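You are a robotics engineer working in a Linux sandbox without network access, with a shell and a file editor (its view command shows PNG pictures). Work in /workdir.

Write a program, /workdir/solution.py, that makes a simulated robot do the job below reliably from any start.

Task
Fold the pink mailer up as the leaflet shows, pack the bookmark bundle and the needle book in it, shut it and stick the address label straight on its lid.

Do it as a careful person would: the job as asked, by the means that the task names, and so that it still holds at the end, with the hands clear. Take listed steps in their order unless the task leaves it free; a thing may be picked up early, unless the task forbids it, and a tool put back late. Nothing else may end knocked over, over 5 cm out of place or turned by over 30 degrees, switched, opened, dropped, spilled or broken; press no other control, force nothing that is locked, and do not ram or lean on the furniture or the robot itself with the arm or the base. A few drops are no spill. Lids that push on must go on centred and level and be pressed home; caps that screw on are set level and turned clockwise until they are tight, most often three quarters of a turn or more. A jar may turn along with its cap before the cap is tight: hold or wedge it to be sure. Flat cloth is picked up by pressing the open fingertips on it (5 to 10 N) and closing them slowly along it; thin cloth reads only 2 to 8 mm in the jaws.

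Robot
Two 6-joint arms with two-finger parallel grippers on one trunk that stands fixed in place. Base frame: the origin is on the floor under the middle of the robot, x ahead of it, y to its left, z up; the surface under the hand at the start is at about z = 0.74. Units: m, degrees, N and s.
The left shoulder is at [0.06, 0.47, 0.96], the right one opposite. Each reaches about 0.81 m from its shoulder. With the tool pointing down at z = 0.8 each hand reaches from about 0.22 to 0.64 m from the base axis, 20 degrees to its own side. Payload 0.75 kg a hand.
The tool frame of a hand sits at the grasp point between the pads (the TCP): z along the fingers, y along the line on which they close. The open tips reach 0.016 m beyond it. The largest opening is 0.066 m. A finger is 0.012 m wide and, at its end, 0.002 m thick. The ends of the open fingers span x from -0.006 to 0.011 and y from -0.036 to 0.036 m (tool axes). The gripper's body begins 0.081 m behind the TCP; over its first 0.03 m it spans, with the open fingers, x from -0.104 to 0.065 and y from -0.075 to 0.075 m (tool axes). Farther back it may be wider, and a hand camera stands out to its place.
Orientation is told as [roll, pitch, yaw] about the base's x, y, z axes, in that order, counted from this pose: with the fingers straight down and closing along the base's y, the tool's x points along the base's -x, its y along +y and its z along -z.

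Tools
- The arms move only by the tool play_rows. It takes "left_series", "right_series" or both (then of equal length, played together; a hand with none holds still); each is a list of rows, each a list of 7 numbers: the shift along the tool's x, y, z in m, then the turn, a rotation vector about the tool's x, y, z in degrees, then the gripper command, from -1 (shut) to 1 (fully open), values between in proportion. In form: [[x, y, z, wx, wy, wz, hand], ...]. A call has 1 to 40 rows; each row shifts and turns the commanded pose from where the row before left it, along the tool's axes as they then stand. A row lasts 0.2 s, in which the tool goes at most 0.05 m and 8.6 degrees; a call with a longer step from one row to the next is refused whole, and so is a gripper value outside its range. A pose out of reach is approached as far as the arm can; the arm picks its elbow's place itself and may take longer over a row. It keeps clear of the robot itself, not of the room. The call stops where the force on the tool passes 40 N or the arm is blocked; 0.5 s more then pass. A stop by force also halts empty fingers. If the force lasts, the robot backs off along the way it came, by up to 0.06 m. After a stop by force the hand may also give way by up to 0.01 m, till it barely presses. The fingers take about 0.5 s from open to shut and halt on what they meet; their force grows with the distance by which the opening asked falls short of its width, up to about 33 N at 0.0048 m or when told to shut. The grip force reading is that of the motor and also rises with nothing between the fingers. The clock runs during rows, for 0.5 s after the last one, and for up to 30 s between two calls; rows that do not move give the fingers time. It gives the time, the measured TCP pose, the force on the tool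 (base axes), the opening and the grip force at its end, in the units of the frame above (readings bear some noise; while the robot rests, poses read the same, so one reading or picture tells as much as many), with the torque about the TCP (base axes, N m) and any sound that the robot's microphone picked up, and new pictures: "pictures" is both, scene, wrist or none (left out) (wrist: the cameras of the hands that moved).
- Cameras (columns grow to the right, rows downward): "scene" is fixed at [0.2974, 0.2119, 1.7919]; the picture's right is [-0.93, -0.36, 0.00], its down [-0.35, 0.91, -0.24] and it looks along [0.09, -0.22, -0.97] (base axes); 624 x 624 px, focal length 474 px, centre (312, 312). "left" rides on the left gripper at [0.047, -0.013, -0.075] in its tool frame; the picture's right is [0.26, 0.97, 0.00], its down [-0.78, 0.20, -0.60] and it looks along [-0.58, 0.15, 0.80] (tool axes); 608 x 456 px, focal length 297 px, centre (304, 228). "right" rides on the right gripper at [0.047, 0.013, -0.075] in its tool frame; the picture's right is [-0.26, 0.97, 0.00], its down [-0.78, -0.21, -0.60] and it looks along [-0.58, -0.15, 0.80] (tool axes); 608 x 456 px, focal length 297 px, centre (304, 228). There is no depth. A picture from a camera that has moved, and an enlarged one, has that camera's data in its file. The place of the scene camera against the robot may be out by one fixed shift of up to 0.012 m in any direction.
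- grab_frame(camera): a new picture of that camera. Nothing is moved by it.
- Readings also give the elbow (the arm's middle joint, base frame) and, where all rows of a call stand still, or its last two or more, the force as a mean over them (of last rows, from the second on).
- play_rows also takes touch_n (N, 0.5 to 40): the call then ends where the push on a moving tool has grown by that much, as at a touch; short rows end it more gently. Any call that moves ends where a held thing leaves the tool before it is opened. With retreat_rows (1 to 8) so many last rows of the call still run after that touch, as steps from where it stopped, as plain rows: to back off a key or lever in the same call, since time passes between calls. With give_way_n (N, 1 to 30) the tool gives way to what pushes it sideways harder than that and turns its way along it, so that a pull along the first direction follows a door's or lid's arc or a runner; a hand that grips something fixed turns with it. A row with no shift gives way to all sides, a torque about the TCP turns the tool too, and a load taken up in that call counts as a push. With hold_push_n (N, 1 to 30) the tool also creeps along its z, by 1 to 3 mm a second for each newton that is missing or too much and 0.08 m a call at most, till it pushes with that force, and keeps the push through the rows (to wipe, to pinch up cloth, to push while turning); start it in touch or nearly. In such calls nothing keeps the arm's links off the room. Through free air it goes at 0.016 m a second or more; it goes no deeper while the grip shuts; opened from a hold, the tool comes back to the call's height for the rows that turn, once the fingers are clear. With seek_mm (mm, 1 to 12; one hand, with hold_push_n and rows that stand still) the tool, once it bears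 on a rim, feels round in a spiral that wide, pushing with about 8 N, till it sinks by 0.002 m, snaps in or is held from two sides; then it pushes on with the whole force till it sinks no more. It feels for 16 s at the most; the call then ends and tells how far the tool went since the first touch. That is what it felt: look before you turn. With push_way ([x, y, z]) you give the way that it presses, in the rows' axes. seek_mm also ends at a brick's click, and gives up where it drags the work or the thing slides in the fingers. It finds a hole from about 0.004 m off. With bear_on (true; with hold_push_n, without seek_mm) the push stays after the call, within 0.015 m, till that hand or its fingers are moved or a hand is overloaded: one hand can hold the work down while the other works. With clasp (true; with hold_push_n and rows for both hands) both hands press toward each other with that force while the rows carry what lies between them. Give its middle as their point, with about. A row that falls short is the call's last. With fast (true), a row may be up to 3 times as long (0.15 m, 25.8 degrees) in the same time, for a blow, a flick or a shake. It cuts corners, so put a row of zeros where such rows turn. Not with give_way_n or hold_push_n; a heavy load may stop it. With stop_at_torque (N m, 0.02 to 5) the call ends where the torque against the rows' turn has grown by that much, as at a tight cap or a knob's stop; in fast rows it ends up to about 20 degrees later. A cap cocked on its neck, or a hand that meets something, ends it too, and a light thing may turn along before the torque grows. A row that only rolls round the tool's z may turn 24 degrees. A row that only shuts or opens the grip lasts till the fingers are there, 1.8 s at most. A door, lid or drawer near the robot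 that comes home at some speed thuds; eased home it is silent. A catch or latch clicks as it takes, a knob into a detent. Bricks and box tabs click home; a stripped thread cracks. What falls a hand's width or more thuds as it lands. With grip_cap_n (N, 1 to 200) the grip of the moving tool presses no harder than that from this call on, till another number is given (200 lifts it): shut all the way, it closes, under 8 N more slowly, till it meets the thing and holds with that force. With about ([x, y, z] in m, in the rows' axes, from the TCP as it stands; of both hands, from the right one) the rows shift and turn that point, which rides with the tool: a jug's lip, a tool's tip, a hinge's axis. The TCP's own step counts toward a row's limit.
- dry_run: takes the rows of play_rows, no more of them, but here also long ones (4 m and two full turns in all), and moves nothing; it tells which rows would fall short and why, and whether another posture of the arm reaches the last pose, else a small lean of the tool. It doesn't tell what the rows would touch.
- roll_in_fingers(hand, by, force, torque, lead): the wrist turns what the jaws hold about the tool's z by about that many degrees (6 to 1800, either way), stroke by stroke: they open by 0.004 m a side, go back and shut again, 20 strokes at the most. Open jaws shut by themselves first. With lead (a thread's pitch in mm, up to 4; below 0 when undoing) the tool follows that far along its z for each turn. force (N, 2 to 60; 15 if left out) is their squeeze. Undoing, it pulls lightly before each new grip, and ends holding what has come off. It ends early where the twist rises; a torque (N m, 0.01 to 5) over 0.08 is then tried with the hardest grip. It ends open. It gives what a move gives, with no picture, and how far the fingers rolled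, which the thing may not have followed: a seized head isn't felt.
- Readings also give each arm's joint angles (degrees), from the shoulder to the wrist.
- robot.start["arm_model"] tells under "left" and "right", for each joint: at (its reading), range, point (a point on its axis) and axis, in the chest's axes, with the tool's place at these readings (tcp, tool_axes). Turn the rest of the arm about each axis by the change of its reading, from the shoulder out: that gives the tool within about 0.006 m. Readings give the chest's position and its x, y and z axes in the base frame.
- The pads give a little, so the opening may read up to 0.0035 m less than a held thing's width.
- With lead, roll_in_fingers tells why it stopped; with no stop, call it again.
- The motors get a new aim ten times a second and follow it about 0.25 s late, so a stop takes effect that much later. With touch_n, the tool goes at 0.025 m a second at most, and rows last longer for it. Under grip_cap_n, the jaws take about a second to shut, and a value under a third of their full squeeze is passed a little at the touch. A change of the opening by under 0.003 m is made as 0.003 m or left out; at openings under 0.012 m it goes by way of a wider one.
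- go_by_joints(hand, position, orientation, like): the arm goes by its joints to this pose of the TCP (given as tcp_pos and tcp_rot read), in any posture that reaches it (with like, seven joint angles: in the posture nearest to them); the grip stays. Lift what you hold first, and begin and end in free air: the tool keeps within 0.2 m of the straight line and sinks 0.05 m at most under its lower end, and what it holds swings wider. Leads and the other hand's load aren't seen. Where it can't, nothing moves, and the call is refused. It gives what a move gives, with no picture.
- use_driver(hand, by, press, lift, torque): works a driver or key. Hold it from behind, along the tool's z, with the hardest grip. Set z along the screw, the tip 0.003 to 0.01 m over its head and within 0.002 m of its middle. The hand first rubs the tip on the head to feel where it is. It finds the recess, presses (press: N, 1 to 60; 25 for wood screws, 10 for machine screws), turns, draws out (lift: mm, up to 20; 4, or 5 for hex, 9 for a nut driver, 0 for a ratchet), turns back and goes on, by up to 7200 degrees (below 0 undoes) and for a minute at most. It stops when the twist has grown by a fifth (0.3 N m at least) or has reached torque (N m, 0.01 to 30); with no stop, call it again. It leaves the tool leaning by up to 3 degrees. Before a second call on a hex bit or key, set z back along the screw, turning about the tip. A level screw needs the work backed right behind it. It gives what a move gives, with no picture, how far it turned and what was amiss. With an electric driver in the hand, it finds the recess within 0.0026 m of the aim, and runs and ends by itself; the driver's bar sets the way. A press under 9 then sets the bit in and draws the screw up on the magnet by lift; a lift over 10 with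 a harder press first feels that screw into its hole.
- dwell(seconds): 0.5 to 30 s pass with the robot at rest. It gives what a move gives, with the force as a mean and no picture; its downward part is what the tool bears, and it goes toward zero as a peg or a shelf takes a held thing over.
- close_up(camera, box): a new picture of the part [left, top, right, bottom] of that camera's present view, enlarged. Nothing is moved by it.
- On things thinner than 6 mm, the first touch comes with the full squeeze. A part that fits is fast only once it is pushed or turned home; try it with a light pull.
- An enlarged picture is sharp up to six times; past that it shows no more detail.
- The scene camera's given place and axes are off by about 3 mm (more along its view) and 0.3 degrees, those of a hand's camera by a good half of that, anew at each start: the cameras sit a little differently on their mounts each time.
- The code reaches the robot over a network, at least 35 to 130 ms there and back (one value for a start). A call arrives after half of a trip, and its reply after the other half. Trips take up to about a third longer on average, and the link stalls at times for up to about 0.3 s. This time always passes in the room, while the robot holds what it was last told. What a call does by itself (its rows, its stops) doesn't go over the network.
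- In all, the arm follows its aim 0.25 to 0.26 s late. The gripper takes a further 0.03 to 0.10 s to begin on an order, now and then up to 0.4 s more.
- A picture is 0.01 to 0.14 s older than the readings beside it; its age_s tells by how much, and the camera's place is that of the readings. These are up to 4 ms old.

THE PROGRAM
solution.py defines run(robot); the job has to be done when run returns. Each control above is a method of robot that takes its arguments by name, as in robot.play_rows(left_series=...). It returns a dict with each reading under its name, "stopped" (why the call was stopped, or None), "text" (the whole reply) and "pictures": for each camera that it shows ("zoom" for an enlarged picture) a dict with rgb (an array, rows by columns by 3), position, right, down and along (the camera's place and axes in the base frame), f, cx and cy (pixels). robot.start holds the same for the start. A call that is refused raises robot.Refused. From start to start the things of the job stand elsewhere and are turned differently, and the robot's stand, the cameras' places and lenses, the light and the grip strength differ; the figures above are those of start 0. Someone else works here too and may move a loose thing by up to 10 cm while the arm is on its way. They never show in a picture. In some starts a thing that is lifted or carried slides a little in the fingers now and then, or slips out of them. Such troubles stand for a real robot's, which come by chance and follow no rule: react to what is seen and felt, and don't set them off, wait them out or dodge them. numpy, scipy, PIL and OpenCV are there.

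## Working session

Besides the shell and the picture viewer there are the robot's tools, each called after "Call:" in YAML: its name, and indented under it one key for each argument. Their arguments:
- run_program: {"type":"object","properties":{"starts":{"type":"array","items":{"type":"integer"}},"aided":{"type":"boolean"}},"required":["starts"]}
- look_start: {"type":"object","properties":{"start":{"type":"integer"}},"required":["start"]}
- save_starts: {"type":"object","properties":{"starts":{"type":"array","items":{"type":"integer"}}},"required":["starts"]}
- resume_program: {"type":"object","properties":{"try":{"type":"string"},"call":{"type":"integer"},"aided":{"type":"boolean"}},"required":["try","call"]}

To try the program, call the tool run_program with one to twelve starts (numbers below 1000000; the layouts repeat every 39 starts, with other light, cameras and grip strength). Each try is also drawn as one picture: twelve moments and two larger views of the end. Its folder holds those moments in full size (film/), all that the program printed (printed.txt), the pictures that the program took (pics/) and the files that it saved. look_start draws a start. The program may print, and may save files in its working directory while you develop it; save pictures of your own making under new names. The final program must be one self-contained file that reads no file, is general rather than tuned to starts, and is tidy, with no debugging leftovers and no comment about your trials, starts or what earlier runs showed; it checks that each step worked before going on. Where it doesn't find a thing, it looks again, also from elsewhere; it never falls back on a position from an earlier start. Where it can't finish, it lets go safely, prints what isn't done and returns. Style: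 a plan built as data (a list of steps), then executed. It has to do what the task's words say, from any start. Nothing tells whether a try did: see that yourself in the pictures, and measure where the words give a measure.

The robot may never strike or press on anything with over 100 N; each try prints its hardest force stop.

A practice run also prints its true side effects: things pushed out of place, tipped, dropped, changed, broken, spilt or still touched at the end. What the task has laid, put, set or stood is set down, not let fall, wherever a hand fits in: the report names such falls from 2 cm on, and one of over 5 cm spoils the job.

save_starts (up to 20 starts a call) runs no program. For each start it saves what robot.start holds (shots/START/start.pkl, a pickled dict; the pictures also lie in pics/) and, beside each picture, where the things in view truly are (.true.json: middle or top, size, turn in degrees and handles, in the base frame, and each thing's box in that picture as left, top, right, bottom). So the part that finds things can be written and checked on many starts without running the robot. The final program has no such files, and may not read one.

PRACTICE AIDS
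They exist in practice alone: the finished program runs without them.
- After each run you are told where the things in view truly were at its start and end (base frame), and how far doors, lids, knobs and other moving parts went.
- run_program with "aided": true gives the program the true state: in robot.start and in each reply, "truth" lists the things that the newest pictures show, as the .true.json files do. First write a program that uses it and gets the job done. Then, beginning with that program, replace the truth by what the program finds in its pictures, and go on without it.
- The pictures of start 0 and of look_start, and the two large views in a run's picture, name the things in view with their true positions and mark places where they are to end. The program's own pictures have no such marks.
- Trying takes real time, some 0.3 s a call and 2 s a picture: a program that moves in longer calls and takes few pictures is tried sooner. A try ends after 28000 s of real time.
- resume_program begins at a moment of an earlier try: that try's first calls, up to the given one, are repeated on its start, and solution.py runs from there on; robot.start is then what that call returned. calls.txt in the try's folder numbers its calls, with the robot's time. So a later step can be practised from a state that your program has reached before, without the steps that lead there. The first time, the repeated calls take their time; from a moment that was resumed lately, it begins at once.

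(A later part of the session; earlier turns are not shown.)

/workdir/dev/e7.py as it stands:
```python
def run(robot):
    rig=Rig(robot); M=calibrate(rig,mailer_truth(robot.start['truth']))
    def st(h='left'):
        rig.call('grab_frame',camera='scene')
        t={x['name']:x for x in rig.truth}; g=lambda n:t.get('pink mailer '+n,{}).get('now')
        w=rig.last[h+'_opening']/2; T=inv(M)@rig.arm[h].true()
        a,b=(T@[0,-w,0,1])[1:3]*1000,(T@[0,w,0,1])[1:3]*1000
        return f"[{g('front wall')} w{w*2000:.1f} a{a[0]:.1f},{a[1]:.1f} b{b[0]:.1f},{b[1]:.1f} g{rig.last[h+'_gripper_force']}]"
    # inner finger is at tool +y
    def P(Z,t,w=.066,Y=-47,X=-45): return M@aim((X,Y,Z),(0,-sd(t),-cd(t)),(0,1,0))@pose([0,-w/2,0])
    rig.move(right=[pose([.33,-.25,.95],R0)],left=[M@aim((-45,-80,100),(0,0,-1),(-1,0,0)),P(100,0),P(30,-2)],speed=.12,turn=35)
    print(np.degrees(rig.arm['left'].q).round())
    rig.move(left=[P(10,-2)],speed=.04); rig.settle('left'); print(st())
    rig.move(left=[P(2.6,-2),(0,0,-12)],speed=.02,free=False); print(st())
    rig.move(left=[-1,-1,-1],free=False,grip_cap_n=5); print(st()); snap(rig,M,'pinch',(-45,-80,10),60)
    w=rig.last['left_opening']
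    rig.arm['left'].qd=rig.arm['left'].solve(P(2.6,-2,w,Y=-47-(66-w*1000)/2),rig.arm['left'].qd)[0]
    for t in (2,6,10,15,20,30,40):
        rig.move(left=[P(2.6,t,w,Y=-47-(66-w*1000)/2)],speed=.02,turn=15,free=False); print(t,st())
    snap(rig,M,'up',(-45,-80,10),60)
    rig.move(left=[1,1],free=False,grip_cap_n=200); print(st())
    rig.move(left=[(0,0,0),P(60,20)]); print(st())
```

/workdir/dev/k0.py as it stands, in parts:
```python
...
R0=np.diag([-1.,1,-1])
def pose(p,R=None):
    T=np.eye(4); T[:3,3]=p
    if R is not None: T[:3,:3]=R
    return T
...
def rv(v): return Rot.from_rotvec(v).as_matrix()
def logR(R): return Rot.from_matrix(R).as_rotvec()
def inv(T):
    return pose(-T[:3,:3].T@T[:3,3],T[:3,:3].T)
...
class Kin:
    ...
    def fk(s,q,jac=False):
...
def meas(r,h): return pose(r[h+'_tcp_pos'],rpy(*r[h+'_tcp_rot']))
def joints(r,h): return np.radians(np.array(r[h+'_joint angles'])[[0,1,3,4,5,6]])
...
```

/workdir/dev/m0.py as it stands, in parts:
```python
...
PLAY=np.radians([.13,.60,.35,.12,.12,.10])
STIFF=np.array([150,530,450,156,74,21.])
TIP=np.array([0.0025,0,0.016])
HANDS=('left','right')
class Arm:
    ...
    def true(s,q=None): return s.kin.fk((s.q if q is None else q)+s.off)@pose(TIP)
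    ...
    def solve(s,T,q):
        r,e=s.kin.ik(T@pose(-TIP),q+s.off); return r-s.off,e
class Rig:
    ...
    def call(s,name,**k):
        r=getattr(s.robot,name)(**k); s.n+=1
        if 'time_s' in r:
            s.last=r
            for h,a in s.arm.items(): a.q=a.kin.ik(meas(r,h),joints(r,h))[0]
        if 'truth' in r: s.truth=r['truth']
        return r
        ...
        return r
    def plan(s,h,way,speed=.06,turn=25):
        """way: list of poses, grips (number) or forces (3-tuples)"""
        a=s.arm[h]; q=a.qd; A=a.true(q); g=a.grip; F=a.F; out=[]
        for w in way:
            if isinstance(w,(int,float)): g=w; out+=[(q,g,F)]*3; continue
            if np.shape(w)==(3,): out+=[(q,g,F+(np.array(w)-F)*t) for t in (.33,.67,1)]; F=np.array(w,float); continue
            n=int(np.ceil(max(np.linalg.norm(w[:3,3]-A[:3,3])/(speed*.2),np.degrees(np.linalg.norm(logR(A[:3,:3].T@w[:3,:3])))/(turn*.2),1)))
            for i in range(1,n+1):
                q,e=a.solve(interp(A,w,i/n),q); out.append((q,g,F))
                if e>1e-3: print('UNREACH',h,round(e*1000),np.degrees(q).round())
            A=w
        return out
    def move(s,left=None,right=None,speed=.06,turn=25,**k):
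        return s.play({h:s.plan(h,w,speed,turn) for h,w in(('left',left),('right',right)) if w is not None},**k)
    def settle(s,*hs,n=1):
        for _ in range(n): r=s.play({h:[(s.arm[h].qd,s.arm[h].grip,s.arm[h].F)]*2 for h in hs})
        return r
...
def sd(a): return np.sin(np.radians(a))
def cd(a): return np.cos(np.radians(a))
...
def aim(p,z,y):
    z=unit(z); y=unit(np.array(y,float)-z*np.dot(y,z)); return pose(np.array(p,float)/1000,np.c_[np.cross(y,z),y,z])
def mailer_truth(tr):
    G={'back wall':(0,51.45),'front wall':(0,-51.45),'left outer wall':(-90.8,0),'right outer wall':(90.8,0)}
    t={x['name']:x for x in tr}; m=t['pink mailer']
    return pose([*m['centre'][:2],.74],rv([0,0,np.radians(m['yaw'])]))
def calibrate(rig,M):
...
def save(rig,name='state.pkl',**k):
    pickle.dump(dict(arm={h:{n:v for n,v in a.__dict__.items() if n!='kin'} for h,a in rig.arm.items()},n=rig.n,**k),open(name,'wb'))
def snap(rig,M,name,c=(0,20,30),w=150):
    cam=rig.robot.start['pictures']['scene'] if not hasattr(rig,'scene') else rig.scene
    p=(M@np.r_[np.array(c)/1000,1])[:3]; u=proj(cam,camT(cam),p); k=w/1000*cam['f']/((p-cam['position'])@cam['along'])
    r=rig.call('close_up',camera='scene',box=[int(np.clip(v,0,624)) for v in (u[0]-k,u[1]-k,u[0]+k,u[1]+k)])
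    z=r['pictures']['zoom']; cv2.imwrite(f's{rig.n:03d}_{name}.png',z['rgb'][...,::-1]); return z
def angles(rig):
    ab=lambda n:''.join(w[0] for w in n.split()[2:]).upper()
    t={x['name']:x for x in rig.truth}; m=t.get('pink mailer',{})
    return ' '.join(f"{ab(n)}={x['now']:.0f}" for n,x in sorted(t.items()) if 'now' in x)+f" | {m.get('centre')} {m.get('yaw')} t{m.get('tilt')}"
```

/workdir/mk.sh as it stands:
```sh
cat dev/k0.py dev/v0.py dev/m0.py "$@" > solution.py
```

Call:
run_program:
  starts: [24]
  aided: true

```text
start 24: the program ran to its end; ended at 42 s after 32 calls; force stops 0; side effects: none; picture: runs/015_start24/film.png
truly, at the start (base frame, m): pink mailer middle [0.38, 0.101, 0.741], turned -79.0 degrees; bookmark bundle middle [0.538, 0.422, 0.753], turned -84.0 degrees; pink mailer inside top [0.384, 0.102, 0.743], turned -79.0 degrees; needle book middle [0.433, 0.414, 0.753], turned -90.0 degrees; address label middle [0.429, -0.276, 0.815], turned -107.0 degrees; pink mailer right front ear middle [0.322, -0.022, 0.741], turned to -0.0 degrees (shut 90.0, open 0.0); pink mailer right outer wall middle [0.402, -0.017, 0.741], turned to -0.0 degrees (shut 90.0, open 0.0); pink mailer front wall middle [0.301, 0.086, 0.741], turned to 0.0 degrees (shut 90.0, open 0.0); pink mailer right wall top middle [0.409, -0.05, 0.741], turned to -0.0 degrees (shut 90.0, open 0.0); pink mailer right inner wall middle [0.414, -0.081, 0.741], turned to -0.0 degrees (shut 90.0, open 0.0); white order tray middle [0.483, 0.418, 0.746], turned -86.0 degrees; pink mailer left lid wing middle [0.519, 0.23, 0.741], turned to 0.0 degrees (shut 90.0, open 0.0); pink mailer left back ear middle [0.437, 0.224, 0.741], turned to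 0.0 degrees (shut 90.0, open 0.0); pink mailer left inner wall middle [0.345, 0.283, 0.741], turned to -0.0 degrees (shut 90.0, open 0.0); pink mailer right back ear middle [0.479, 0.008, 0.741], turned to 0.0 degrees (shut 90.0, open 0.0); pink mailer left wall top middle [0.351, 0.252, 0.741], turned to -0.0 degrees (shut 90.0, open 0.0)
truly, at the end (base frame, m): pink mailer middle [0.376, 0.099, 0.742], turned -79.0 degrees; bookmark bundle middle [0.538, 0.422, 0.753], turned -84.0 degrees; pink mailer inside top [0.379, 0.099, 0.743], turned -79.0 degrees; needle book middle [0.433, 0.414, 0.753], turned -90.0 degrees; address label middle [0.429, -0.276, 0.815], turned -107.0 degrees; pink mailer front wall middle [0.296, 0.083, 0.742], turned to 0.5 degrees (shut 90.0, open 0.0); pink mailer left front ear middle [0.276, 0.191, 0.742], turned to 0.2 degrees (shut 90.0, open 0.0); pink mailer left outer wall middle [0.352, 0.217, 0.742], turned to 0.1 degrees (shut 90.0, open 0.0); pink mailer left wall top middle [0.346, 0.249, 0.742], turned to -0.0 degrees (shut 90.0, open 0.0); pink mailer right front ear middle [0.319, -0.025, 0.742], turned to 0.0 degrees (shut 90.0, open 0.0); pink mailer back wall middle [0.455, 0.114, 0.741], turned to -0.0 degrees (shut 90.0, open 0.0); pink mailer left inner wall middle [0.34, 0.28, 0.742], turned to -0.0 degrees (shut 90.0, open 0.0); pink mailer left back ear middle [0.432, 0.222, 0.742], turned to 0.1 degrees (shut 90.0, open 0.0); pink mailer right outer wall middle [0.399, -0.019, 0.742], turned to 0.3 degrees (shut 90.0, open 0.0); pink mailer right wall top middle [0.405, -0.052, 0.742], turned to -0.1 degrees (shut 90.0, open 0.0); pink mailer right back ear middle [0.475, 0.006, 0.742], turned to 0.0 degrees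 (shut 90.0, open 0.0)
truly, parts that move: pink mailer right front ear turns from 90 (shut) to 0 (open) degrees: -0 at the start, -0 to -0 on the way, 0 at the end; pink mailer right outer wall turns from 90 (shut) to 0 (open) degrees: -0 at the start, -0 to 0.5 on the way, 0.3 at the end; pink mailer front wall turns from 90 (shut) to 0 (open) degrees: 0 at the start, 0 to 12.9 on the way, 0.5 at the end; pink mailer right wall top turns from 90 (shut) to 0 (open) degrees: -0 at the start, -0.1 to -0 on the way, -0.1 at the end; pink mailer right inner wall turns from 90 (shut) to 0 (open) degrees: -0 at the start, -0 to -0 on the way, -0 at the end; pink mailer left lid wing turns from 90 (shut) to 0 (open) degrees: 0 at the start, 0 to 0 on the way, 0 at the end; pink mailer left back ear turns from 90 (shut) to 0 (open) degrees: 0 at the start, 0 to 0.1 on the way, 0.1 at the end; pink mailer left inner wall turns from 90 (shut) to 0 (open) degrees: -0 at the start, -0 to -0 on the way, -0 at the end
left [ 1.7  -0.04  0.24 -3.86 -0.94  2.33] [-1.  -0.3  2.4]
right [-0.19 -0.41  0.6   1.97 -2.48 -1.02] [-0.2  0.1  1.8]
cal cost 64.89385507869683 [-0.0013  0.0015  0.0049]
[ 55.  29. 105.   1.  46. -22.]
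[0.0 w66.1 a-113.6,6.5 b-47.6,8.9 g0.1]
[0.0 w65.8 a-112.6,0.6 b-46.9,2.8 g0.2]
[0.2 w64.0 a-111.2,0.7 b-47.2,2.7 g2.7]
2 [4.3 w64.0 a-110.9,5.0 b-47.0,2.9 g5.9]
6 [8.7 w63.7 a-110.6,9.6 b-47.2,3.1 g5.4]
10 [12.9 w63.7 a-109.5,13.7 b-46.7,3.0 g5.2]
15 [0.1 w50.8 a-98.8,16.6 b-49.7,3.6 g0.5]
20 [0.1 w34.3 a-90.2,15.1 b-58.0,3.6 g0.5]
30 [0.1 w10.5 a-79.4,14.5 b-70.3,9.3 g0.0]
40 [0.1 w0.0 a-71.2,15.3 b-71.2,15.3 g8.2]
[0.5 w61.9 a-101.8,44.2 b-54.9,3.7 g0.0]
[0.5 w66.1 a-110.7,80.3 b-48.8,57.1 g0.0]
```

```bash
cd /workdir; sed -i 's/(0,0,-12)/(0,0,-22)/; s/grip_cap_n=5/grip_cap_n=12/; s/for t in (2,6,10,15,20,30,40)/for t in (6,15,20,25,30,35,40,45,50)/' dev/e7.py; sh mk.sh dev/e7.py
```

```text
(no output)
```

Call:
run_program:
  starts: [24]
  aided: true

```text
start 24: the program ran to its end; ended at 44 s after 36 calls; force stops 0; side effects: order box is still touched; picture: runs/016_start24/film.png
truly, at the start (base frame, m): pink mailer middle [0.38, 0.101, 0.741], turned -79.0 degrees; bookmark bundle middle [0.538, 0.422, 0.753], turned -84.0 degrees; pink mailer inside top [0.384, 0.102, 0.743], turned -79.0 degrees; needle book middle [0.433, 0.414, 0.753], turned -90.0 degrees; address label middle [0.429, -0.276, 0.815], turned -107.0 degrees; pink mailer right front ear middle [0.322, -0.022, 0.741], turned to -0.0 degrees (shut 90.0, open 0.0); pink mailer right outer wall middle [0.402, -0.017, 0.741], turned to -0.0 degrees (shut 90.0, open 0.0); pink mailer front wall middle [0.301, 0.086, 0.741], turned to 0.0 degrees (shut 90.0, open 0.0); pink mailer right wall top middle [0.409, -0.05, 0.741], turned to -0.0 degrees (shut 90.0, open 0.0); pink mailer right inner wall middle [0.414, -0.081, 0.741], turned to -0.0 degrees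 (shut 90.0, open 0.0); white order tray middle [0.483, 0.418, 0.746], turned -86.0 degrees; pink mailer left lid wing middle [0.519, 0.23, 0.741], turned to 0.0 degrees (shut 90.0, open 0.0); pink mailer left back ear middle [0.437, 0.224, 0.741], turned to 0.0 degrees (shut 90.0, open 0.0); pink mailer left inner wall middle [0.345, 0.283, 0.741], turned to -0.0 degrees (shut 90.0, open 0.0); pink mailer right back ear middle [0.479, 0.008, 0.741], turned to 0.0 degrees (shut 90.0, open 0.0); pink mailer left wall top middle [0.351, 0.252, 0.741], turned to -0.0 degrees (shut 90.0, open 0.0)
truly, at the end (base frame, m): pink mailer middle [0.374, 0.101, 0.822], turned -79.0 degrees; bookmark bundle middle [0.538, 0.422, 0.753], turned -84.0 degrees; pink mailer inside top [0.376, 0.102, 0.826], turned -79.0 degrees; needle book middle [0.433, 0.414, 0.753], turned -90.0 degrees; address label middle [0.429, -0.276, 0.815], turned -107.0 degrees; pink mailer front wall middle [0.307, 0.088, 0.778], turned to 5.0 degrees (shut 90.0, open 0.0); pink mailer left front ear middle [0.287, 0.196, 0.779], turned to 0.0 degrees (shut 90.0, open 0.0); pink mailer left outer wall middle [0.35, 0.219, 0.822], turned to 0.4 degrees (shut 90.0, open 0.0); pink mailer left wall top middle [0.344, 0.252, 0.823], turned to -0.0 degrees (shut 90.0, open 0.0); pink mailer back wall middle [0.439, 0.114, 0.868], turned to -0.1 degrees (shut 90.0, open 0.0); pink mailer left back ear middle [0.417, 0.222, 0.867], turned to 0.0 degrees (shut 90.0, open 0.0); pink mailer left inner wall middle [0.338, 0.283, 0.823], turned to -0.0 degrees (shut 90.0, open 0.0); pink mailer right front ear middle [0.33, -0.02, 0.779], turned to 0.0 degrees (shut 90.0, open 0.0); pink mailer right outer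 wall middle [0.397, -0.017, 0.822], turned to 0.4 degrees (shut 90.0, open 0.0); pink mailer right back ear middle [0.459, 0.006, 0.867], turned to 0.1 degrees (shut 90.0, open 0.0); pink mailer right wall top middle [0.403, -0.049, 0.822], turned to -0.1 degrees (shut 90.0, open 0.0)
truly, parts that move: pink mailer right front ear turns from 90 (shut) to 0 (open) degrees: -0 at the start, -0 to -0 on the way, 0 at the end; pink mailer right outer wall turns from 90 (shut) to 0 (open) degrees: -0 at the start, -0 to 0.5 on the way, 0.4 at the end; pink mailer front wall turns from 90 (shut) to 0 (open) degrees: 0 at the start, 0 to 18.6 on the way, 5 at the end; pink mailer right wall top turns from 90 (shut) to 0 (open) degrees: -0 at the start, -0.1 to -0 on the way, -0.1 at the end; pink mailer right inner wall turns from 90 (shut) to 0 (open) degrees: -0 at the start, -0 to -0 on the way, -0 at the end; pink mailer left lid wing turns from 90 (shut) to 0 (open) degrees: 0 at the start, 0 to 0 on the way, 0 at the end; pink mailer left back ear turns from 90 (shut) to 0 (open) degrees: 0 at the start, 0 to 0 on the way, 0 at the end; pink mailer left inner wall turns from 90 (shut) to 0 (open) degrees: -0 at the start, -0 to -0 on the way, -0 at the end
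left [ 1.7  -0.06  0.25 -3.86 -0.96  2.33] [-1.  -0.3  2.4]
right [-0.19 -0.42  0.62  1.97 -2.5  -1.04] [-0.2  0.   1.8]
cal cost 66.65717730559409 [-0.0013  0.0016  0.0049]
[ 55.  29. 105.   1.  46. -22.]
[0.0 w66.1 a-112.2,6.3 b-46.2,8.9 g0.1]
[0.0 w65.8 a-113.5,0.6 b-47.8,3.0 g0.1]
[0.2 w63.3 a-111.3,0.5 b-48.0,2.9 g12.8]
6 [8.8 w63.0 a-110.9,9.2 b-48.2,2.9 g11.4]
15 [18.6 w62.3 a-108.2,18.9 b-47.9,3.1 g10.4]
20 [5.0 w39.2 a-91.4,16.7 b-54.4,3.6 g0.0]
25 [5.0 w1.4 a-76.9,6.0 b-75.6,5.4 g0.1]
30 [5.0 w0.0 a-75.3,6.7 b-75.3,6.7 g16.8]
35 [5.0 w0.0 a-73.2,8.1 b-73.2,8.1 g16.3]
40 [5.0 w0.0 a-71.8,9.1 b-71.8,9.1 g15.9]
45 [5.0 w0.0 a-69.0,10.5 b-69.0,10.5 g16.5]
50 [5.0 w0.0 a-67.9,12.3 b-67.9,12.3 g16.5]
[5.0 w60.2 a-94.4,49.6 b-56.0,3.2 g0.0]
[5.0 w65.8 a-109.7,79.8 b-48.2,56.4 g0.5]
```

View /workdir/runs/016_start24/film.png

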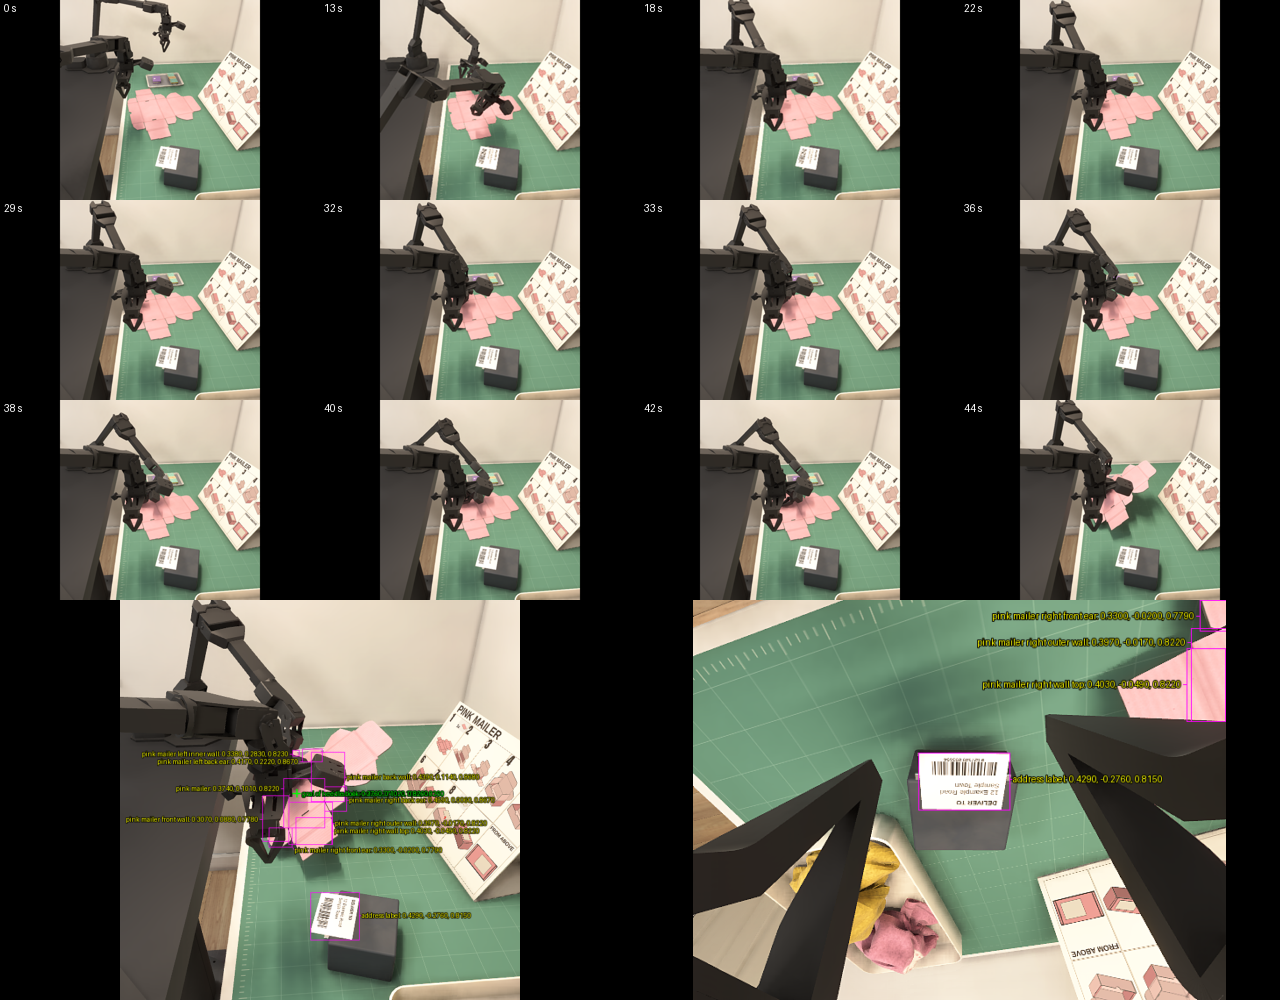

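```bash
cd /workdir
cat > dev/e8.py <<'E'
def run(robot):
    rig=Rig(robot); M=calibrate(rig,mailer_truth(robot.start['truth']))
    def ang(n='right front ear'):
        rig.call('grab_frame',camera='scene')
        t={x['name']:x for x in rig.truth}; return t.get('pink mailer '+n,{}).get('now')
    def st(h='right'):
        w=rig.last[h+'_opening']/2; T=inv(M)@rig.arm[h].true()
        a,b=(T@[0,-w,0,1])[[0,2]]*1000,(T@[0,w,0,1])[[0,2]]*1000
        return f"[{ang()} w{w*2000:.1f} a{a[0]:.1f},{a[1]:.1f} b{b[0]:.1f},{b[1]:.1f}]"
    # inner finger is at tool +y
    def P(Z,t,w,X=80,Y=-75): return M@aim((X,Y,Z),(sd(t),0,-cd(t)),(-1,0,0))@pose([0,-w/2,0])
    rig.move(left=[pose([.33,.3,.95],R0)],right=[.8,P(100,0,.06),P(30,-2,.06)],speed=.12,turn=35); w=rig.last['right_opening']; print(w)
    rig.move(right=[P(10,-2,w)],speed=.04); rig.settle('right'); print(st())
    rig.move(right=[P(2.6,-2,w),(0,0,-12)],speed=.02,free=False); print(st())
    rig.move(right=[-1,-1,-1],free=False,grip_cap_n=5); print(st())
    X=80+(w-rig.last['right_opening'])*500; w=rig.last['right_opening']
    rig.arm['right'].qd=rig.arm['right'].solve(P(2.6,-2,w,X),rig.arm['right'].qd)[0]
    for t in (6,15,20,25,30,35):
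        rig.move(right=[P(2.6,t,w,X)],speed=.02,turn=15,free=False); print(t,st())
        if rig.last['right_opening']<w-.008: break
    rig.move(right=[1,(0,0,0),P(60,t,.066)],free=False,grip_cap_n=200); print(st())
    L=lambda z:M@aim((-10,-75,z),(.7,.2,-1),(-1,0,0))
    def R(X,Z,t,Y=-75): return M@aim((X,Y,Z),(-sd(t),0,-cd(t)),(-1,0,0))@pose([0,.033,0])
    rig.move(right=[R(150,60,20),R(150,20,50)],speed=.1)
    rig.move(left=[-1,L(60),L(8)],right=[R(145,6,50)],speed=.1); rig.settle('left','right')
    rig.move(left=[L(3),(0,0,-12)],right=[R(140,3,50),R(125,3,50)],speed=.02,free=False); print(st())
    arc=lambda a,r=40:R(87.4+r*cd(a),2.8+r*sd(a),max(50-a*.3,20))
    a0=10
    for top in (45,70,90,110,135,160):
        rig.move(right=[arc(a) for a in np.linspace(a0,top,6)],speed=.05,free=False); x=ang(); a0=max(10,top-60)
        rig.move(right=[arc(a) for a in np.linspace(top,a0,6)],speed=.06,free=False); y=ang()
        rig.call('dwell',seconds=10); print(top,x,y,ang(),ang('front wall'))
    snap(rig,M,'end',(80,-75,20),100)
E
sh mk.sh dev/e8.py
```

```text
(no output)
```

Call:
run_program:
  starts: [24]
  aided: true

```text
start 24: the program ran to its end; ended at 137 s after 70 calls; force stops 0; side effects: order box front is still touched; order box right front ear is still touched; picture: runs/017_start24/film.png
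truly, at the start (base frame, m): pink mailer middle [0.38, 0.101, 0.741], turned -79.0 degrees; bookmark bundle middle [0.538, 0.422, 0.753], turned -84.0 degrees; pink mailer inside top [0.384, 0.102, 0.743], turned -79.0 degrees; needle book middle [0.433, 0.414, 0.753], turned -90.0 degrees; address label middle [0.429, -0.276, 0.815], turned -107.0 degrees; pink mailer right front ear middle [0.322, -0.022, 0.741], turned to -0.0 degrees (shut 90.0, open 0.0); pink mailer right outer wall middle [0.402, -0.017, 0.741], turned to -0.0 degrees (shut 90.0, open 0.0); pink mailer front wall middle [0.301, 0.086, 0.741], turned to 0.0 degrees (shut 90.0, open 0.0); pink mailer right wall top middle [0.409, -0.05, 0.741], turned to -0.0 degrees (shut 90.0, open 0.0); pink mailer right inner wall middle [0.414, -0.081, 0.741], turned to -0.0 degrees (shut 90.0, open 0.0); white order tray middle [0.483, 0.418, 0.746], turned -86.0 degrees; pink mailer left lid wing middle [0.519, 0.23, 0.741], turned to 0.0 degrees (shut 90.0, open 0.0); pink mailer left back ear middle [0.437, 0.224, 0.741], turned to 0.0 degrees (shut 90.0, open 0.0); pink mailer left inner wall middle [0.345, 0.283, 0.741], turned to -0.0 degrees (shut 90.0, open 0.0); pink mailer right back ear middle [0.479, 0.008, 0.741], turned to 0.0 degrees (shut 90.0, open 0.0); pink mailer left wall top middle [0.351, 0.252, 0.741], turned to -0.0 degrees (shut 90.0, open 0.0)
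truly, at the end (base frame, m): pink mailer middle [0.383, 0.106, 0.741], turned -79.0 degrees; bookmark bundle middle [0.538, 0.422, 0.753], turned -84.0 degrees; pink mailer inside top [0.387, 0.107, 0.743], turned -79.0 degrees; needle book middle [0.433, 0.414, 0.753], turned -90.0 degrees; address label middle [0.429, -0.276, 0.815], turned -107.0 degrees; pink mailer front wall middle [0.303, 0.091, 0.741], turned to 0.0 degrees (shut 90.0, open 0.0); pink mailer right front ear middle [0.321, 0.006, 0.764], turned to 91.3 degrees (shut 90.0, open 0.0); pink mailer left front ear middle [0.284, 0.199, 0.742], turned to 0.5 degrees (shut 90.0, open 0.0); pink mailer right outer wall middle [0.405, -0.012, 0.742], turned to 0.2 degrees (shut 90.0, open 0.0); pink mailer left outer wall middle [0.36, 0.225, 0.742], turned to 0.3 degrees (shut 90.0, open 0.0); pink mailer right wall top middle [0.411, -0.044, 0.742], turned to -0.0 degrees (shut 90.0, open 0.0); pink mailer back wall middle [0.462, 0.122, 0.742], turned to -0.0 degrees (shut 90.0, open 0.0); pink mailer right inner wall middle [0.417, -0.076, 0.742], turned to -0.0 degrees (shut 90.0, open 0.0); pink mailer left wall top middle [0.354, 0.257, 0.742], turned to -0.0 degrees (shut 90.0, open 0.0); pink mailer right back ear middle [0.481, 0.013, 0.742], turned to 0.0 degrees (shut 90.0, open 0.0); pink mailer left back ear middle [0.44, 0.229, 0.742], turned to 0.2 degrees (shut 90.0, open 0.0)
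truly, parts that move: pink mailer right front ear turns from 90 (shut) to 0 (open) degrees: -0 at the start, -0 to 133.1 on the way, 91.3 at the end; pink mailer right outer wall turns from 90 (shut) to 0 (open) degrees: -0 at the start, -0 to 0.2 on the way, 0.2 at the end; pink mailer front wall turns from 90 (shut) to 0 (open) degrees: 0 at the start, 0 to 0 on the way, 0 at the end; pink mailer right wall top turns from 90 (shut) to 0 (open) degrees: -0 at the start, -0 to -0 on the way, -0 at the end; pink mailer right inner wall turns from 90 (shut) to 0 (open) degrees: -0 at the start, -0 to -0 on the way, -0 at the end; pink mailer left lid wing turns from 90 (shut) to 0 (open) degrees: 0 at the start, 0 to 0 on the way, 0 at the end; pink mailer left back ear turns from 90 (shut) to 0 (open) degrees: 0 at the start, 0 to 0.2 on the way, 0.2 at the end; pink mailer left inner wall turns from 90 (shut) to 0 (open) degrees: -0 at the start, -0 to -0 on the way, 0 at the end
left [ 1.71  0.    0.19 -3.86 -0.92  2.34] [-1.1 -0.2  2.1]
right [-0.17 -0.42  0.62  1.95 -2.5  -1.  ] [-0.2  0.2  1.8]
cal cost 66.21506284300219 [-0.0013  0.0016  0.0047]
0.0592
[-0.0 w59.2 a138.5,7.4 b79.4,9.7]
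[0.0 w58.8 a139.1,0.1 b80.3,2.2]
[0.0 w55.6 a136.5,-0.1 b80.9,2.0]
6 [9.3 w55.3 a135.8,7.6 b80.8,2.2]
15 [20.0 w53.9 a133.3,16.4 b81.2,2.8]
20 [25.5 w53.6 a131.3,20.7 b80.7,2.9]
UNREACH right 13 [ 65.  70.  28. -17. 103.  55.]
25 [7.6 w38.5 a120.9,27.9 b85.7,12.4]
[7.6 w66.1 a140.4,80.9 b80.7,52.5]
[13.6 w66.1 a126.4,4.2 b84.0,54.9]
45 43.8 21.3 19.4 0.0
70 70.5 33.5 33.5 0.0
90 89.2 43.3 43.3 0.0
110 108.4 54.1 54.1 0.0
135 121.6 71.9 72.5 0.0
160 133.1 91.8 91.3 0.0
```

```bash
cd /workdir; ls runs/017_start24; tail -5 runs/017_start24/calls.txt | cut -c1-200
cat >> dev/m0.py <<'E'
def mark(rig,name,**k):
    save(rig,name+'.pkl',scene=getattr(rig,'scene',rig.robot.start['pictures'].get('scene')),**k); print('mark',name,rig.n)
def resume(robot,path):
    d=pickle.load(open('/workdir/runs/'+path+'.pkl','rb')); st=pickle.load(open('/workdir/shots/%d/start.pkl'%(int(path.split('start')[1].split('/')[0])%39),'rb'))
    rig=Rig.__new__(Rig); rig.robot=robot; rig.last=robot.start; rig.n=d['n']; rig.log=[]; rig.scene=d['scene']; rig.arm={}
    for h in HANDS:
        a=Arm(h,st); a.__dict__.update(d['arm'][h]); rig.arm[h]=a
    return rig,d
def force(rig,h):
    """push of the tip on the work, from the wrist's and arm's sag (base frame)"""
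    a=rig.arm[h]; T,J=a.kin.fk(a.q,True); Jt=J[:3]+np.cross(J[3:].T,T[:3,:3]@TIP).T
    tau=STIFF*(a.qc-a.q-PLAY*a.sgn*.5); w=1/(STIFF*PLAY+.05)
    return np.linalg.lstsq(Jt.T*w[:,None],tau*w,rcond=None)[0]
E
cat > dev/e9.py <<'E'
def run(robot):
    rig=Rig(robot); M=calibrate(rig,mailer_truth(robot.start['truth']))
    def ang(n='front wall'):
        rig.call('grab_frame',camera='scene')
        t={x['name']:x for x in rig.truth}; return t.get('pink mailer '+n,{}).get('now')
    def P(Z,t,w=.066,Y=-46,X=-55): return M@aim((X,Y,Z),(0,-sd(t),-cd(t)),(0,1,0))@pose([0,-w/2,0])
    def R(X,Y,Z,t,az=35):
        d=np.array([-cd(az),sd(az),0]); return M@aim((X,Y,Z),d*sd(t)-[0,0,cd(t)],d)@pose([0,.033,0])
    rig.move(right=[R(110,-125,60,30),R(110,-125,20,50)],left=[M@aim((-55,-80,100),(0,0,-1),(-1,0,0)),P(100,0),P(30,-2)],speed=.12,turn=35)
    rig.move(left=[P(10,-2)],right=[R(100,-120,5,50)],speed=.04); rig.settle('left','right')
    rig.move(left=[P(2.6,-2),(0,0,-12)],speed=.02,free=False)
    rig.move(left=[-1,-1,-1],free=False,grip_cap_n=7); w=rig.last['left_opening']; Y=-46-(66-w*1000)/2
    rig.arm['left'].qd=rig.arm['left'].solve(P(2.6,-2,w,Y),rig.arm['left'].qd)[0]
    rig.move(left=[P(2.6,6,w,Y)],speed=.02,turn=15,free=False); print(w,ang())
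    rig.move(right=[R(78,-100,4,50)],speed=.03); print(ang(),ang('right front ear'))
    L=lambda z:M@aim((-40,5,z),(.8,0,-1),(0,1,0))
    rig.move(left=[1,(0,0,0),P(40,0),-1,L(40),L(8)],free=False,grip_cap_n=200); rig.settle('left')
    rig.move(left=[L(3),(0,0,-20)],speed=.02,free=False); print(ang()); mark(rig,'under',M=M)
    arc=lambda a,r=48:R(72,-51.5-r*cd(a),1.4+r*sd(a),50-min(a,90)*.2,35+min(a,90)*.4)
    a0=5
    for top,wait in ((45,0),(90,0),(90,0),(90,30),(115,0),(130,0),(150,0)):
        rig.move(right=[arc(a) for a in np.linspace(a0,top,6)],speed=.05,free=False); x=ang(); a0=top*.3; F=M[:3,:3].T@force(rig,'right')
        if top in(45,150): snap(rig,M,'top',(30,-50,20),120)
        if wait: rig.call('dwell',seconds=wait)
        rig.move(right=[arc(a) for a in np.linspace(top,a0,6)],speed=.06,free=False); y=ang()
        print(top,x,y,F.round(1),(M[:3,:3].T@force(rig,'right')).round(1),angles(rig).split('|')[1])
E
sh mk.sh dev/e9.py
```

```text
calls.txt
film
film.png
pics
printed.txt
s070_end.png
solution.py
66 126.7 s grab_frame
67 137.3 s dwell
68 137.3 s grab_frame
69 137.4 s grab_frame
70 137.5 s close_up
```

Call:
run_program:
  starts: [24]
  aided: true

```text
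start 24: the program crashed; ended at 13 s after 5 calls; force stops 0; side effects: none; picture: runs/018_start24/film.png
truly, at the start (base frame, m): pink mailer middle [0.38, 0.101, 0.741], turned -79.0 degrees; bookmark bundle middle [0.538, 0.422, 0.753], turned -84.0 degrees; pink mailer inside top [0.384, 0.102, 0.743], turned -79.0 degrees; needle book middle [0.433, 0.414, 0.753], turned -90.0 degrees; address label middle [0.429, -0.276, 0.815], turned -107.0 degrees; pink mailer right front ear middle [0.322, -0.022, 0.741], turned to -0.0 degrees (shut 90.0, open 0.0); pink mailer right outer wall middle [0.402, -0.017, 0.741], turned to -0.0 degrees (shut 90.0, open 0.0); pink mailer front wall middle [0.301, 0.086, 0.741], turned to 0.0 degrees (shut 90.0, open 0.0); pink mailer right wall top middle [0.409, -0.05, 0.741], turned to -0.0 degrees (shut 90.0, open 0.0); pink mailer right inner wall middle [0.414, -0.081, 0.741], turned to -0.0 degrees (shut 90.0, open 0.0); white order tray middle [0.483, 0.418, 0.746], turned -86.0 degrees; pink mailer left lid wing middle [0.519, 0.23, 0.741], turned to 0.0 degrees (shut 90.0, open 0.0); pink mailer left back ear middle [0.437, 0.224, 0.741], turned to 0.0 degrees (shut 90.0, open 0.0); pink mailer left inner wall middle [0.345, 0.283, 0.741], turned to -0.0 degrees (shut 90.0, open 0.0); pink mailer right back ear middle [0.479, 0.008, 0.741], turned to 0.0 degrees (shut 90.0, open 0.0); pink mailer left wall top middle [0.351, 0.252, 0.741], turned to -0.0 degrees (shut 90.0, open 0.0)
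truly, at the end (base frame, m): pink mailer middle [0.38, 0.101, 0.741], turned -79.0 degrees; bookmark bundle middle [0.538, 0.422, 0.753], turned -84.0 degrees; pink mailer inside top [0.384, 0.102, 0.743], turned -79.0 degrees; needle book middle [0.433, 0.414, 0.753], turned -90.0 degrees; address label middle [0.429, -0.276, 0.815], turned -107.0 degrees; pink mailer left wall top middle [0.351, 0.252, 0.741], turned to -0.0 degrees (shut 90.0, open 0.0); pink mailer left outer wall middle [0.357, 0.219, 0.741], turned to -0.0 degrees (shut 90.0, open 0.0); pink mailer right wall top middle [0.409, -0.05, 0.741], turned to -0.0 degrees (shut 90.0, open 0.0); pink mailer right outer wall middle [0.402, -0.017, 0.741], turned to -0.0 degrees (shut 90.0, open 0.0); pink mailer left inner wall middle [0.345, 0.283, 0.741], turned to -0.0 degrees (shut 90.0, open 0.0); pink mailer right inner wall middle [0.414, -0.081, 0.741], turned to -0.0 degrees (shut 90.0, open 0.0); pink mailer right back ear middle [0.479, 0.008, 0.741], turned to 0.0 degrees (shut 90.0, open 0.0); pink mailer left back ear middle [0.437, 0.224, 0.741], turned to 0.0 degrees (shut 90.0, open 0.0); pink mailer left front ear middle [0.281, 0.194, 0.741], turned to -0.0 degrees (shut 90.0, open 0.0); pink mailer right front ear middle [0.322, -0.022, 0.741], turned to -0.0 degrees (shut 90.0, open 0.0); pink mailer right lid wing middle [0.557, 0.032, 0.741], turned to 0.0 degrees (shut 90.0, open 0.0)
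truly, parts that move: pink mailer right front ear turns from 90 (shut) to 0 (open) degrees: -0 at the start, -0 to -0 on the way, -0 at the end; pink mailer right outer wall turns from 90 (shut) to 0 (open) degrees: -0 at the start, -0 to -0 on the way, -0 at the end; pink mailer front wall turns from 90 (shut) to 0 (open) degrees: 0 at the start, 0 to 0 on the way, 0 at the end; pink mailer right wall top turns from 90 (shut) to 0 (open) degrees: -0 at the start, -0 to -0 on the way, -0 at the end; pink mailer right inner wall turns from 90 (shut) to 0 (open) degrees: -0 at the start, -0 to -0 on the way, -0 at the end; pink mailer left lid wing turns from 90 (shut) to 0 (open) degrees: 0 at the start, 0 to 0 on the way, 0 at the end; pink mailer left back ear turns from 90 (shut) to 0 (open) degrees: 0 at the start, 0 to 0 on the way, 0 at the end; pink mailer left inner wall turns from 90 (shut) to 0 (open) degrees: -0 at the start, -0 to -0 on the way, -0 at the end
left [ 1.7  -0.09  0.28 -3.87 -0.98  2.34] [-1.  -0.3  2.5]
right [-0.18 -0.39  0.59  1.95 -2.49 -1.03] [-0.2  0.2  1.7]
cal cost 68.55038974057885 [-0.0012  0.0016  0.0051]
Traceback (most recent call last):
  File "solution.py", line 219, in run
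    rig.move(right=[R(110,-125,60,30),R(110,-125,20,50)],left=[M@aim((-55,-80,100),(0,0,-1),(-1,0,0)),P(100,0),P(30,-2)],speed=.12,turn=35)
    ~~~~~~~~^^^^^^^^^^^^^^^^^^^^^^^^^^^^^^^^^^^^^^^^^^^^^^^^^^^^^^^^^^^^^^^^^^^^^^^^^^^^^^^^^^^^^^^^^^^^^^^^^^^^^^^^^^^^^^^^^^^^^^^^^^^^^^^
  File "solution.py", line 150, in move
    return s.play({h:s.plan(h,w,speed,turn) for h,w in(('left',left),('right',right)) if w is not None},**k)
           ~~~~~~^^^^^^^^^^^^^^^^^^^^^^^^^^^^^^^^^^^^^^^^^^^^^^^^^^^^^^^^^^^^^^^^^^^^^^^^^^^^^^^^^^^^^^^^^^^
  File "solution.py", line 126, in play
    r=s.call('play_rows',**ser,**opt)
  File "solution.py", line 103, in call
    r=getattr(s.robot,name)(**k); s.n+=1
Refused: row 8 steps farther than a row can; nothing moved
```

```bash
cd /workdir; python3 - <<'E'
s=open('dev/m0.py').read()
s=s.replace("speed=.06,turn=25):\n        \"\"\"way","speed=.06,turn=25):\n        \"\"\"way").replace("/(turn*.2),1)))","/(min(turn,30)*.2),1)))")
open('dev/m0.py','w').write(s)
E
sh mk.sh dev/e9.py
```

```text
(no output)
```

Call:
run_program:
  starts: [24]
  aided: true

```text
start 24: the program crashed; ended at 16 s after 6 calls; force stops 0; side effects: none; picture: runs/019_start24/film.png
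truly, at the start (base frame, m): pink mailer middle [0.38, 0.101, 0.741], turned -79.0 degrees; bookmark bundle middle [0.538, 0.422, 0.753], turned -84.0 degrees; pink mailer inside top [0.384, 0.102, 0.743], turned -79.0 degrees; needle book middle [0.433, 0.414, 0.753], turned -90.0 degrees; address label middle [0.429, -0.276, 0.815], turned -107.0 degrees; pink mailer right front ear middle [0.322, -0.022, 0.741], turned to -0.0 degrees (shut 90.0, open 0.0); pink mailer right outer wall middle [0.402, -0.017, 0.741], turned to -0.0 degrees (shut 90.0, open 0.0); pink mailer front wall middle [0.301, 0.086, 0.741], turned to 0.0 degrees (shut 90.0, open 0.0); pink mailer right wall top middle [0.409, -0.05, 0.741], turned to -0.0 degrees (shut 90.0, open 0.0); pink mailer right inner wall middle [0.414, -0.081, 0.741], turned to -0.0 degrees (shut 90.0, open 0.0); white order tray middle [0.483, 0.418, 0.746], turned -86.0 degrees; pink mailer left lid wing middle [0.519, 0.23, 0.741], turned to 0.0 degrees (shut 90.0, open 0.0); pink mailer left back ear middle [0.437, 0.224, 0.741], turned to 0.0 degrees (shut 90.0, open 0.0); pink mailer left inner wall middle [0.345, 0.283, 0.741], turned to -0.0 degrees (shut 90.0, open 0.0); pink mailer right back ear middle [0.479, 0.008, 0.741], turned to 0.0 degrees (shut 90.0, open 0.0); pink mailer left wall top middle [0.351, 0.252, 0.741], turned to -0.0 degrees (shut 90.0, open 0.0)
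truly, at the end (base frame, m): pink mailer middle [0.38, 0.101, 0.741], turned -79.0 degrees; bookmark bundle middle [0.538, 0.422, 0.753], turned -84.0 degrees; pink mailer inside top [0.384, 0.102, 0.743], turned -79.0 degrees; needle book middle [0.433, 0.414, 0.753], turned -90.0 degrees; address label middle [0.429, -0.276, 0.815], turned -107.0 degrees; pink mailer right front ear middle [0.322, -0.022, 0.741], turned to -0.0 degrees (shut 90.0, open 0.0); pink mailer front wall middle [0.301, 0.086, 0.741], turned to 0.0 degrees (shut 90.0, open 0.0); pink mailer left front ear middle [0.281, 0.194, 0.741], turned to -0.0 degrees (shut 90.0, open 0.0); pink mailer right outer wall middle [0.402, -0.017, 0.741], turned to -0.0 degrees (shut 90.0, open 0.0); pink mailer right wall top middle [0.409, -0.05, 0.741], turned to -0.0 degrees (shut 90.0, open 0.0); pink mailer left outer wall middle [0.357, 0.219, 0.741], turned to -0.0 degrees (shut 90.0, open 0.0); pink mailer right inner wall middle [0.414, -0.081, 0.741], turned to -0.0 degrees (shut 90.0, open 0.0); pink mailer left wall top middle [0.351, 0.252, 0.741], turned to -0.0 degrees (shut 90.0, open 0.0); pink mailer left inner wall middle [0.345, 0.283, 0.741], turned to -0.0 degrees (shut 90.0, open 0.0); pink mailer left back ear middle [0.437, 0.224, 0.741], turned to 0.0 degrees (shut 90.0, open 0.0); pink mailer back wall middle [0.46, 0.116, 0.741], turned to -0.0 degrees (shut 90.0, open 0.0)
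truly, parts that move: pink mailer right front ear turns from 90 (shut) to 0 (open) degrees: -0 at the start, -0 to -0 on the way, -0 at the end; pink mailer right outer wall turns from 90 (shut) to 0 (open) degrees: -0 at the start, -0 to -0 on the way, -0 at the end; pink mailer front wall turns from 90 (shut) to 0 (open) degrees: 0 at the start, 0 to 0 on the way, 0 at the end; pink mailer right wall top turns from 90 (shut) to 0 (open) degrees: -0 at the start, -0 to -0 on the way, -0 at the end; pink mailer right inner wall turns from 90 (shut) to 0 (open) degrees: -0 at the start, -0 to -0 on the way, -0 at the end; pink mailer left lid wing turns from 90 (shut) to 0 (open) degrees: 0 at the start, 0 to 0 on the way, 0 at the end; pink mailer left back ear turns from 90 (shut) to 0 (open) degrees: 0 at the start, 0 to 0 on the way, 0 at the end; pink mailer left inner wall turns from 90 (shut) to 0 (open) degrees: -0 at the start, -0 to -0 on the way, -0 at the end
left [ 1.7  -0.03  0.22 -3.87 -0.93  2.33] [-1.  -0.4  2.3]
right [-0.18 -0.41  0.61  1.98 -2.5  -1.03] [-0.2  0.2  1.8]
cal cost 62.1687800790167 [-0.0013  0.0015  0.0048]
5 ["right hand out of reach, approached as far as the arm can: row 8 (row 8: the arm can't take that pose from this posture; short by 0.005 m and 3.0 degrees)"]
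Traceback (most recent call last):
  File "solution.py", line 220, in run
    rig.move(left=[P(10,-2)],right=[R(100,-120,5,50)],speed=.04); rig.settle('left','right')
    ~~~~~~~~^^^^^^^^^^^^^^^^^^^^^^^^^^^^^^^^^^^^^^^^^^^^^^^^^^^^
  File "solution.py", line 150, in move
    return s.play({h:s.plan(h,w,speed,turn) for h,w in(('left',left),('right',right)) if w is not None},**k)
           ~~~~~~^^^^^^^^^^^^^^^^^^^^^^^^^^^^^^^^^^^^^^^^^^^^^^^^^^^^^^^^^^^^^^^^^^^^^^^^^^^^^^^^^^^^^^^^^^^
  File "solution.py", line 126, in play
    r=s.call('play_rows',**ser,**opt)
  File "solution.py", line 103, in call
    r=getattr(s.robot,name)(**k); s.n+=1
Refused: row 1 steps farther than a row can; nothing moved
```

```bash
cd /workdir; cat > tmp/z.py <<'E'
exec(open('dev/k0.py').read())
for n in (0,7):
  st=pickle.load(open(f'shots/{n}/start.pkl','rb'))
  for h in('left','right'):
    k=Kin(st['arm_model'][h],0); T=np.eye(4); print(h)
    for i in range(6):
        print(' ',T[:3,:3]@k.ax[i],T[:3,:3]@k.pt[i]+T[:3,3]); R=rv(k.ax[i]*(0-k.at[i])); T=T@pose(k.pt[i]-R@k.pt[i],R)
    print((T@k.T0)[:3].ravel())
    D=inv(k.fk(joints(st,h)))@meas(st,h); print(D[:3,3],np.degrees(logR(D[:3,:3])))
E
python3 tmp/z.py
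```

```text
left
  [ 0.  0. -1.] [0.06  0.47  0.912]
  [0. 1. 0.] [0.06 0.47 0.96]
  [ 0.  1. -0.] [0.1196 0.47   1.26  ]
  [-0.  0. -1.] [0.1196 0.47   1.46  ]
  [0.0001 1.     0.0001] [0.1196 0.47   1.56  ]
  [-0.0001  0.0001 -1.    ] [0.1197 0.47   1.6648]
[ 1.      0.0009 -0.0007  0.1196 -0.0009  1.     -0.0001  0.4699  0.0007  0.0001  1.      1.7598]
[-0.0002  0.0003  0.0002] [-0.0579  0.0628 -0.0538]
right
  [0. 0. 1.] [ 0.06   -0.47    0.9119]
  [-0.  1.  0.] [ 0.06 -0.47  0.96]
  [-0.  1.  0.] [ 0.1196 -0.47    1.26  ]
  [-0.  0.  1.] [ 0.1195 -0.47    1.4599]
  [ 0.      1.     -0.0001] [ 0.1196 -0.47    1.56  ]
  [0.     0.0001 1.    ] [ 0.1196 -0.47    1.6648]
[ 1.     -0.0008 -0.0008  0.1196  0.0008  1.      0.0001 -0.47    0.0008 -0.0001  1.      1.7597]
[0.     0.0003 0.0003] [0.0137 0.0056 0.0576]
left
  [ 0.  0. -1.] [0.06  0.47  0.912]
  [0.0001 1.     0.    ] [0.06 0.47 0.96]
  [ 0.0001  1.     -0.    ] [0.1196 0.47   1.26  ]
  [ 0.0001  0.     -1.    ] [0.1196 0.47   1.46  ]
  [ 0.0001  1.     -0.    ] [0.1196 0.47   1.56  ]
  [ 0.0001  0.     -1.    ] [0.1197 0.47   1.6647]
[ 1.      0.0009 -0.0009  0.1196 -0.0009  1.     -0.      0.4699  0.0009  0.      1.      1.7597]
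[ 0.0001 -0.0002  0.0001] [-0.0131 -0.0281  0.0468]
right
  [0. 0. 1.] [ 0.06   -0.47    0.9119]
  [0. 1. 0.] [ 0.06 -0.47  0.96]
  [ 0.  1. -0.] [ 0.1196 -0.47    1.26  ]
  [ 0.0001 -0.      1.    ] [ 0.1196 -0.47    1.46  ]
  [0. 1. 0.] [ 0.1196 -0.4701  1.56  ]
  [ 0.0002 -0.0001  1.    ] [ 0.1196 -0.47    1.6648]
[ 1.     -0.0008 -0.0006  0.1195  0.0008  1.     -0.     -0.47    0.0006  0.      1.      1.7598]
[ 0.      0.0005 -0.0003] [-0.0576 -0.0265 -0.0374]
```

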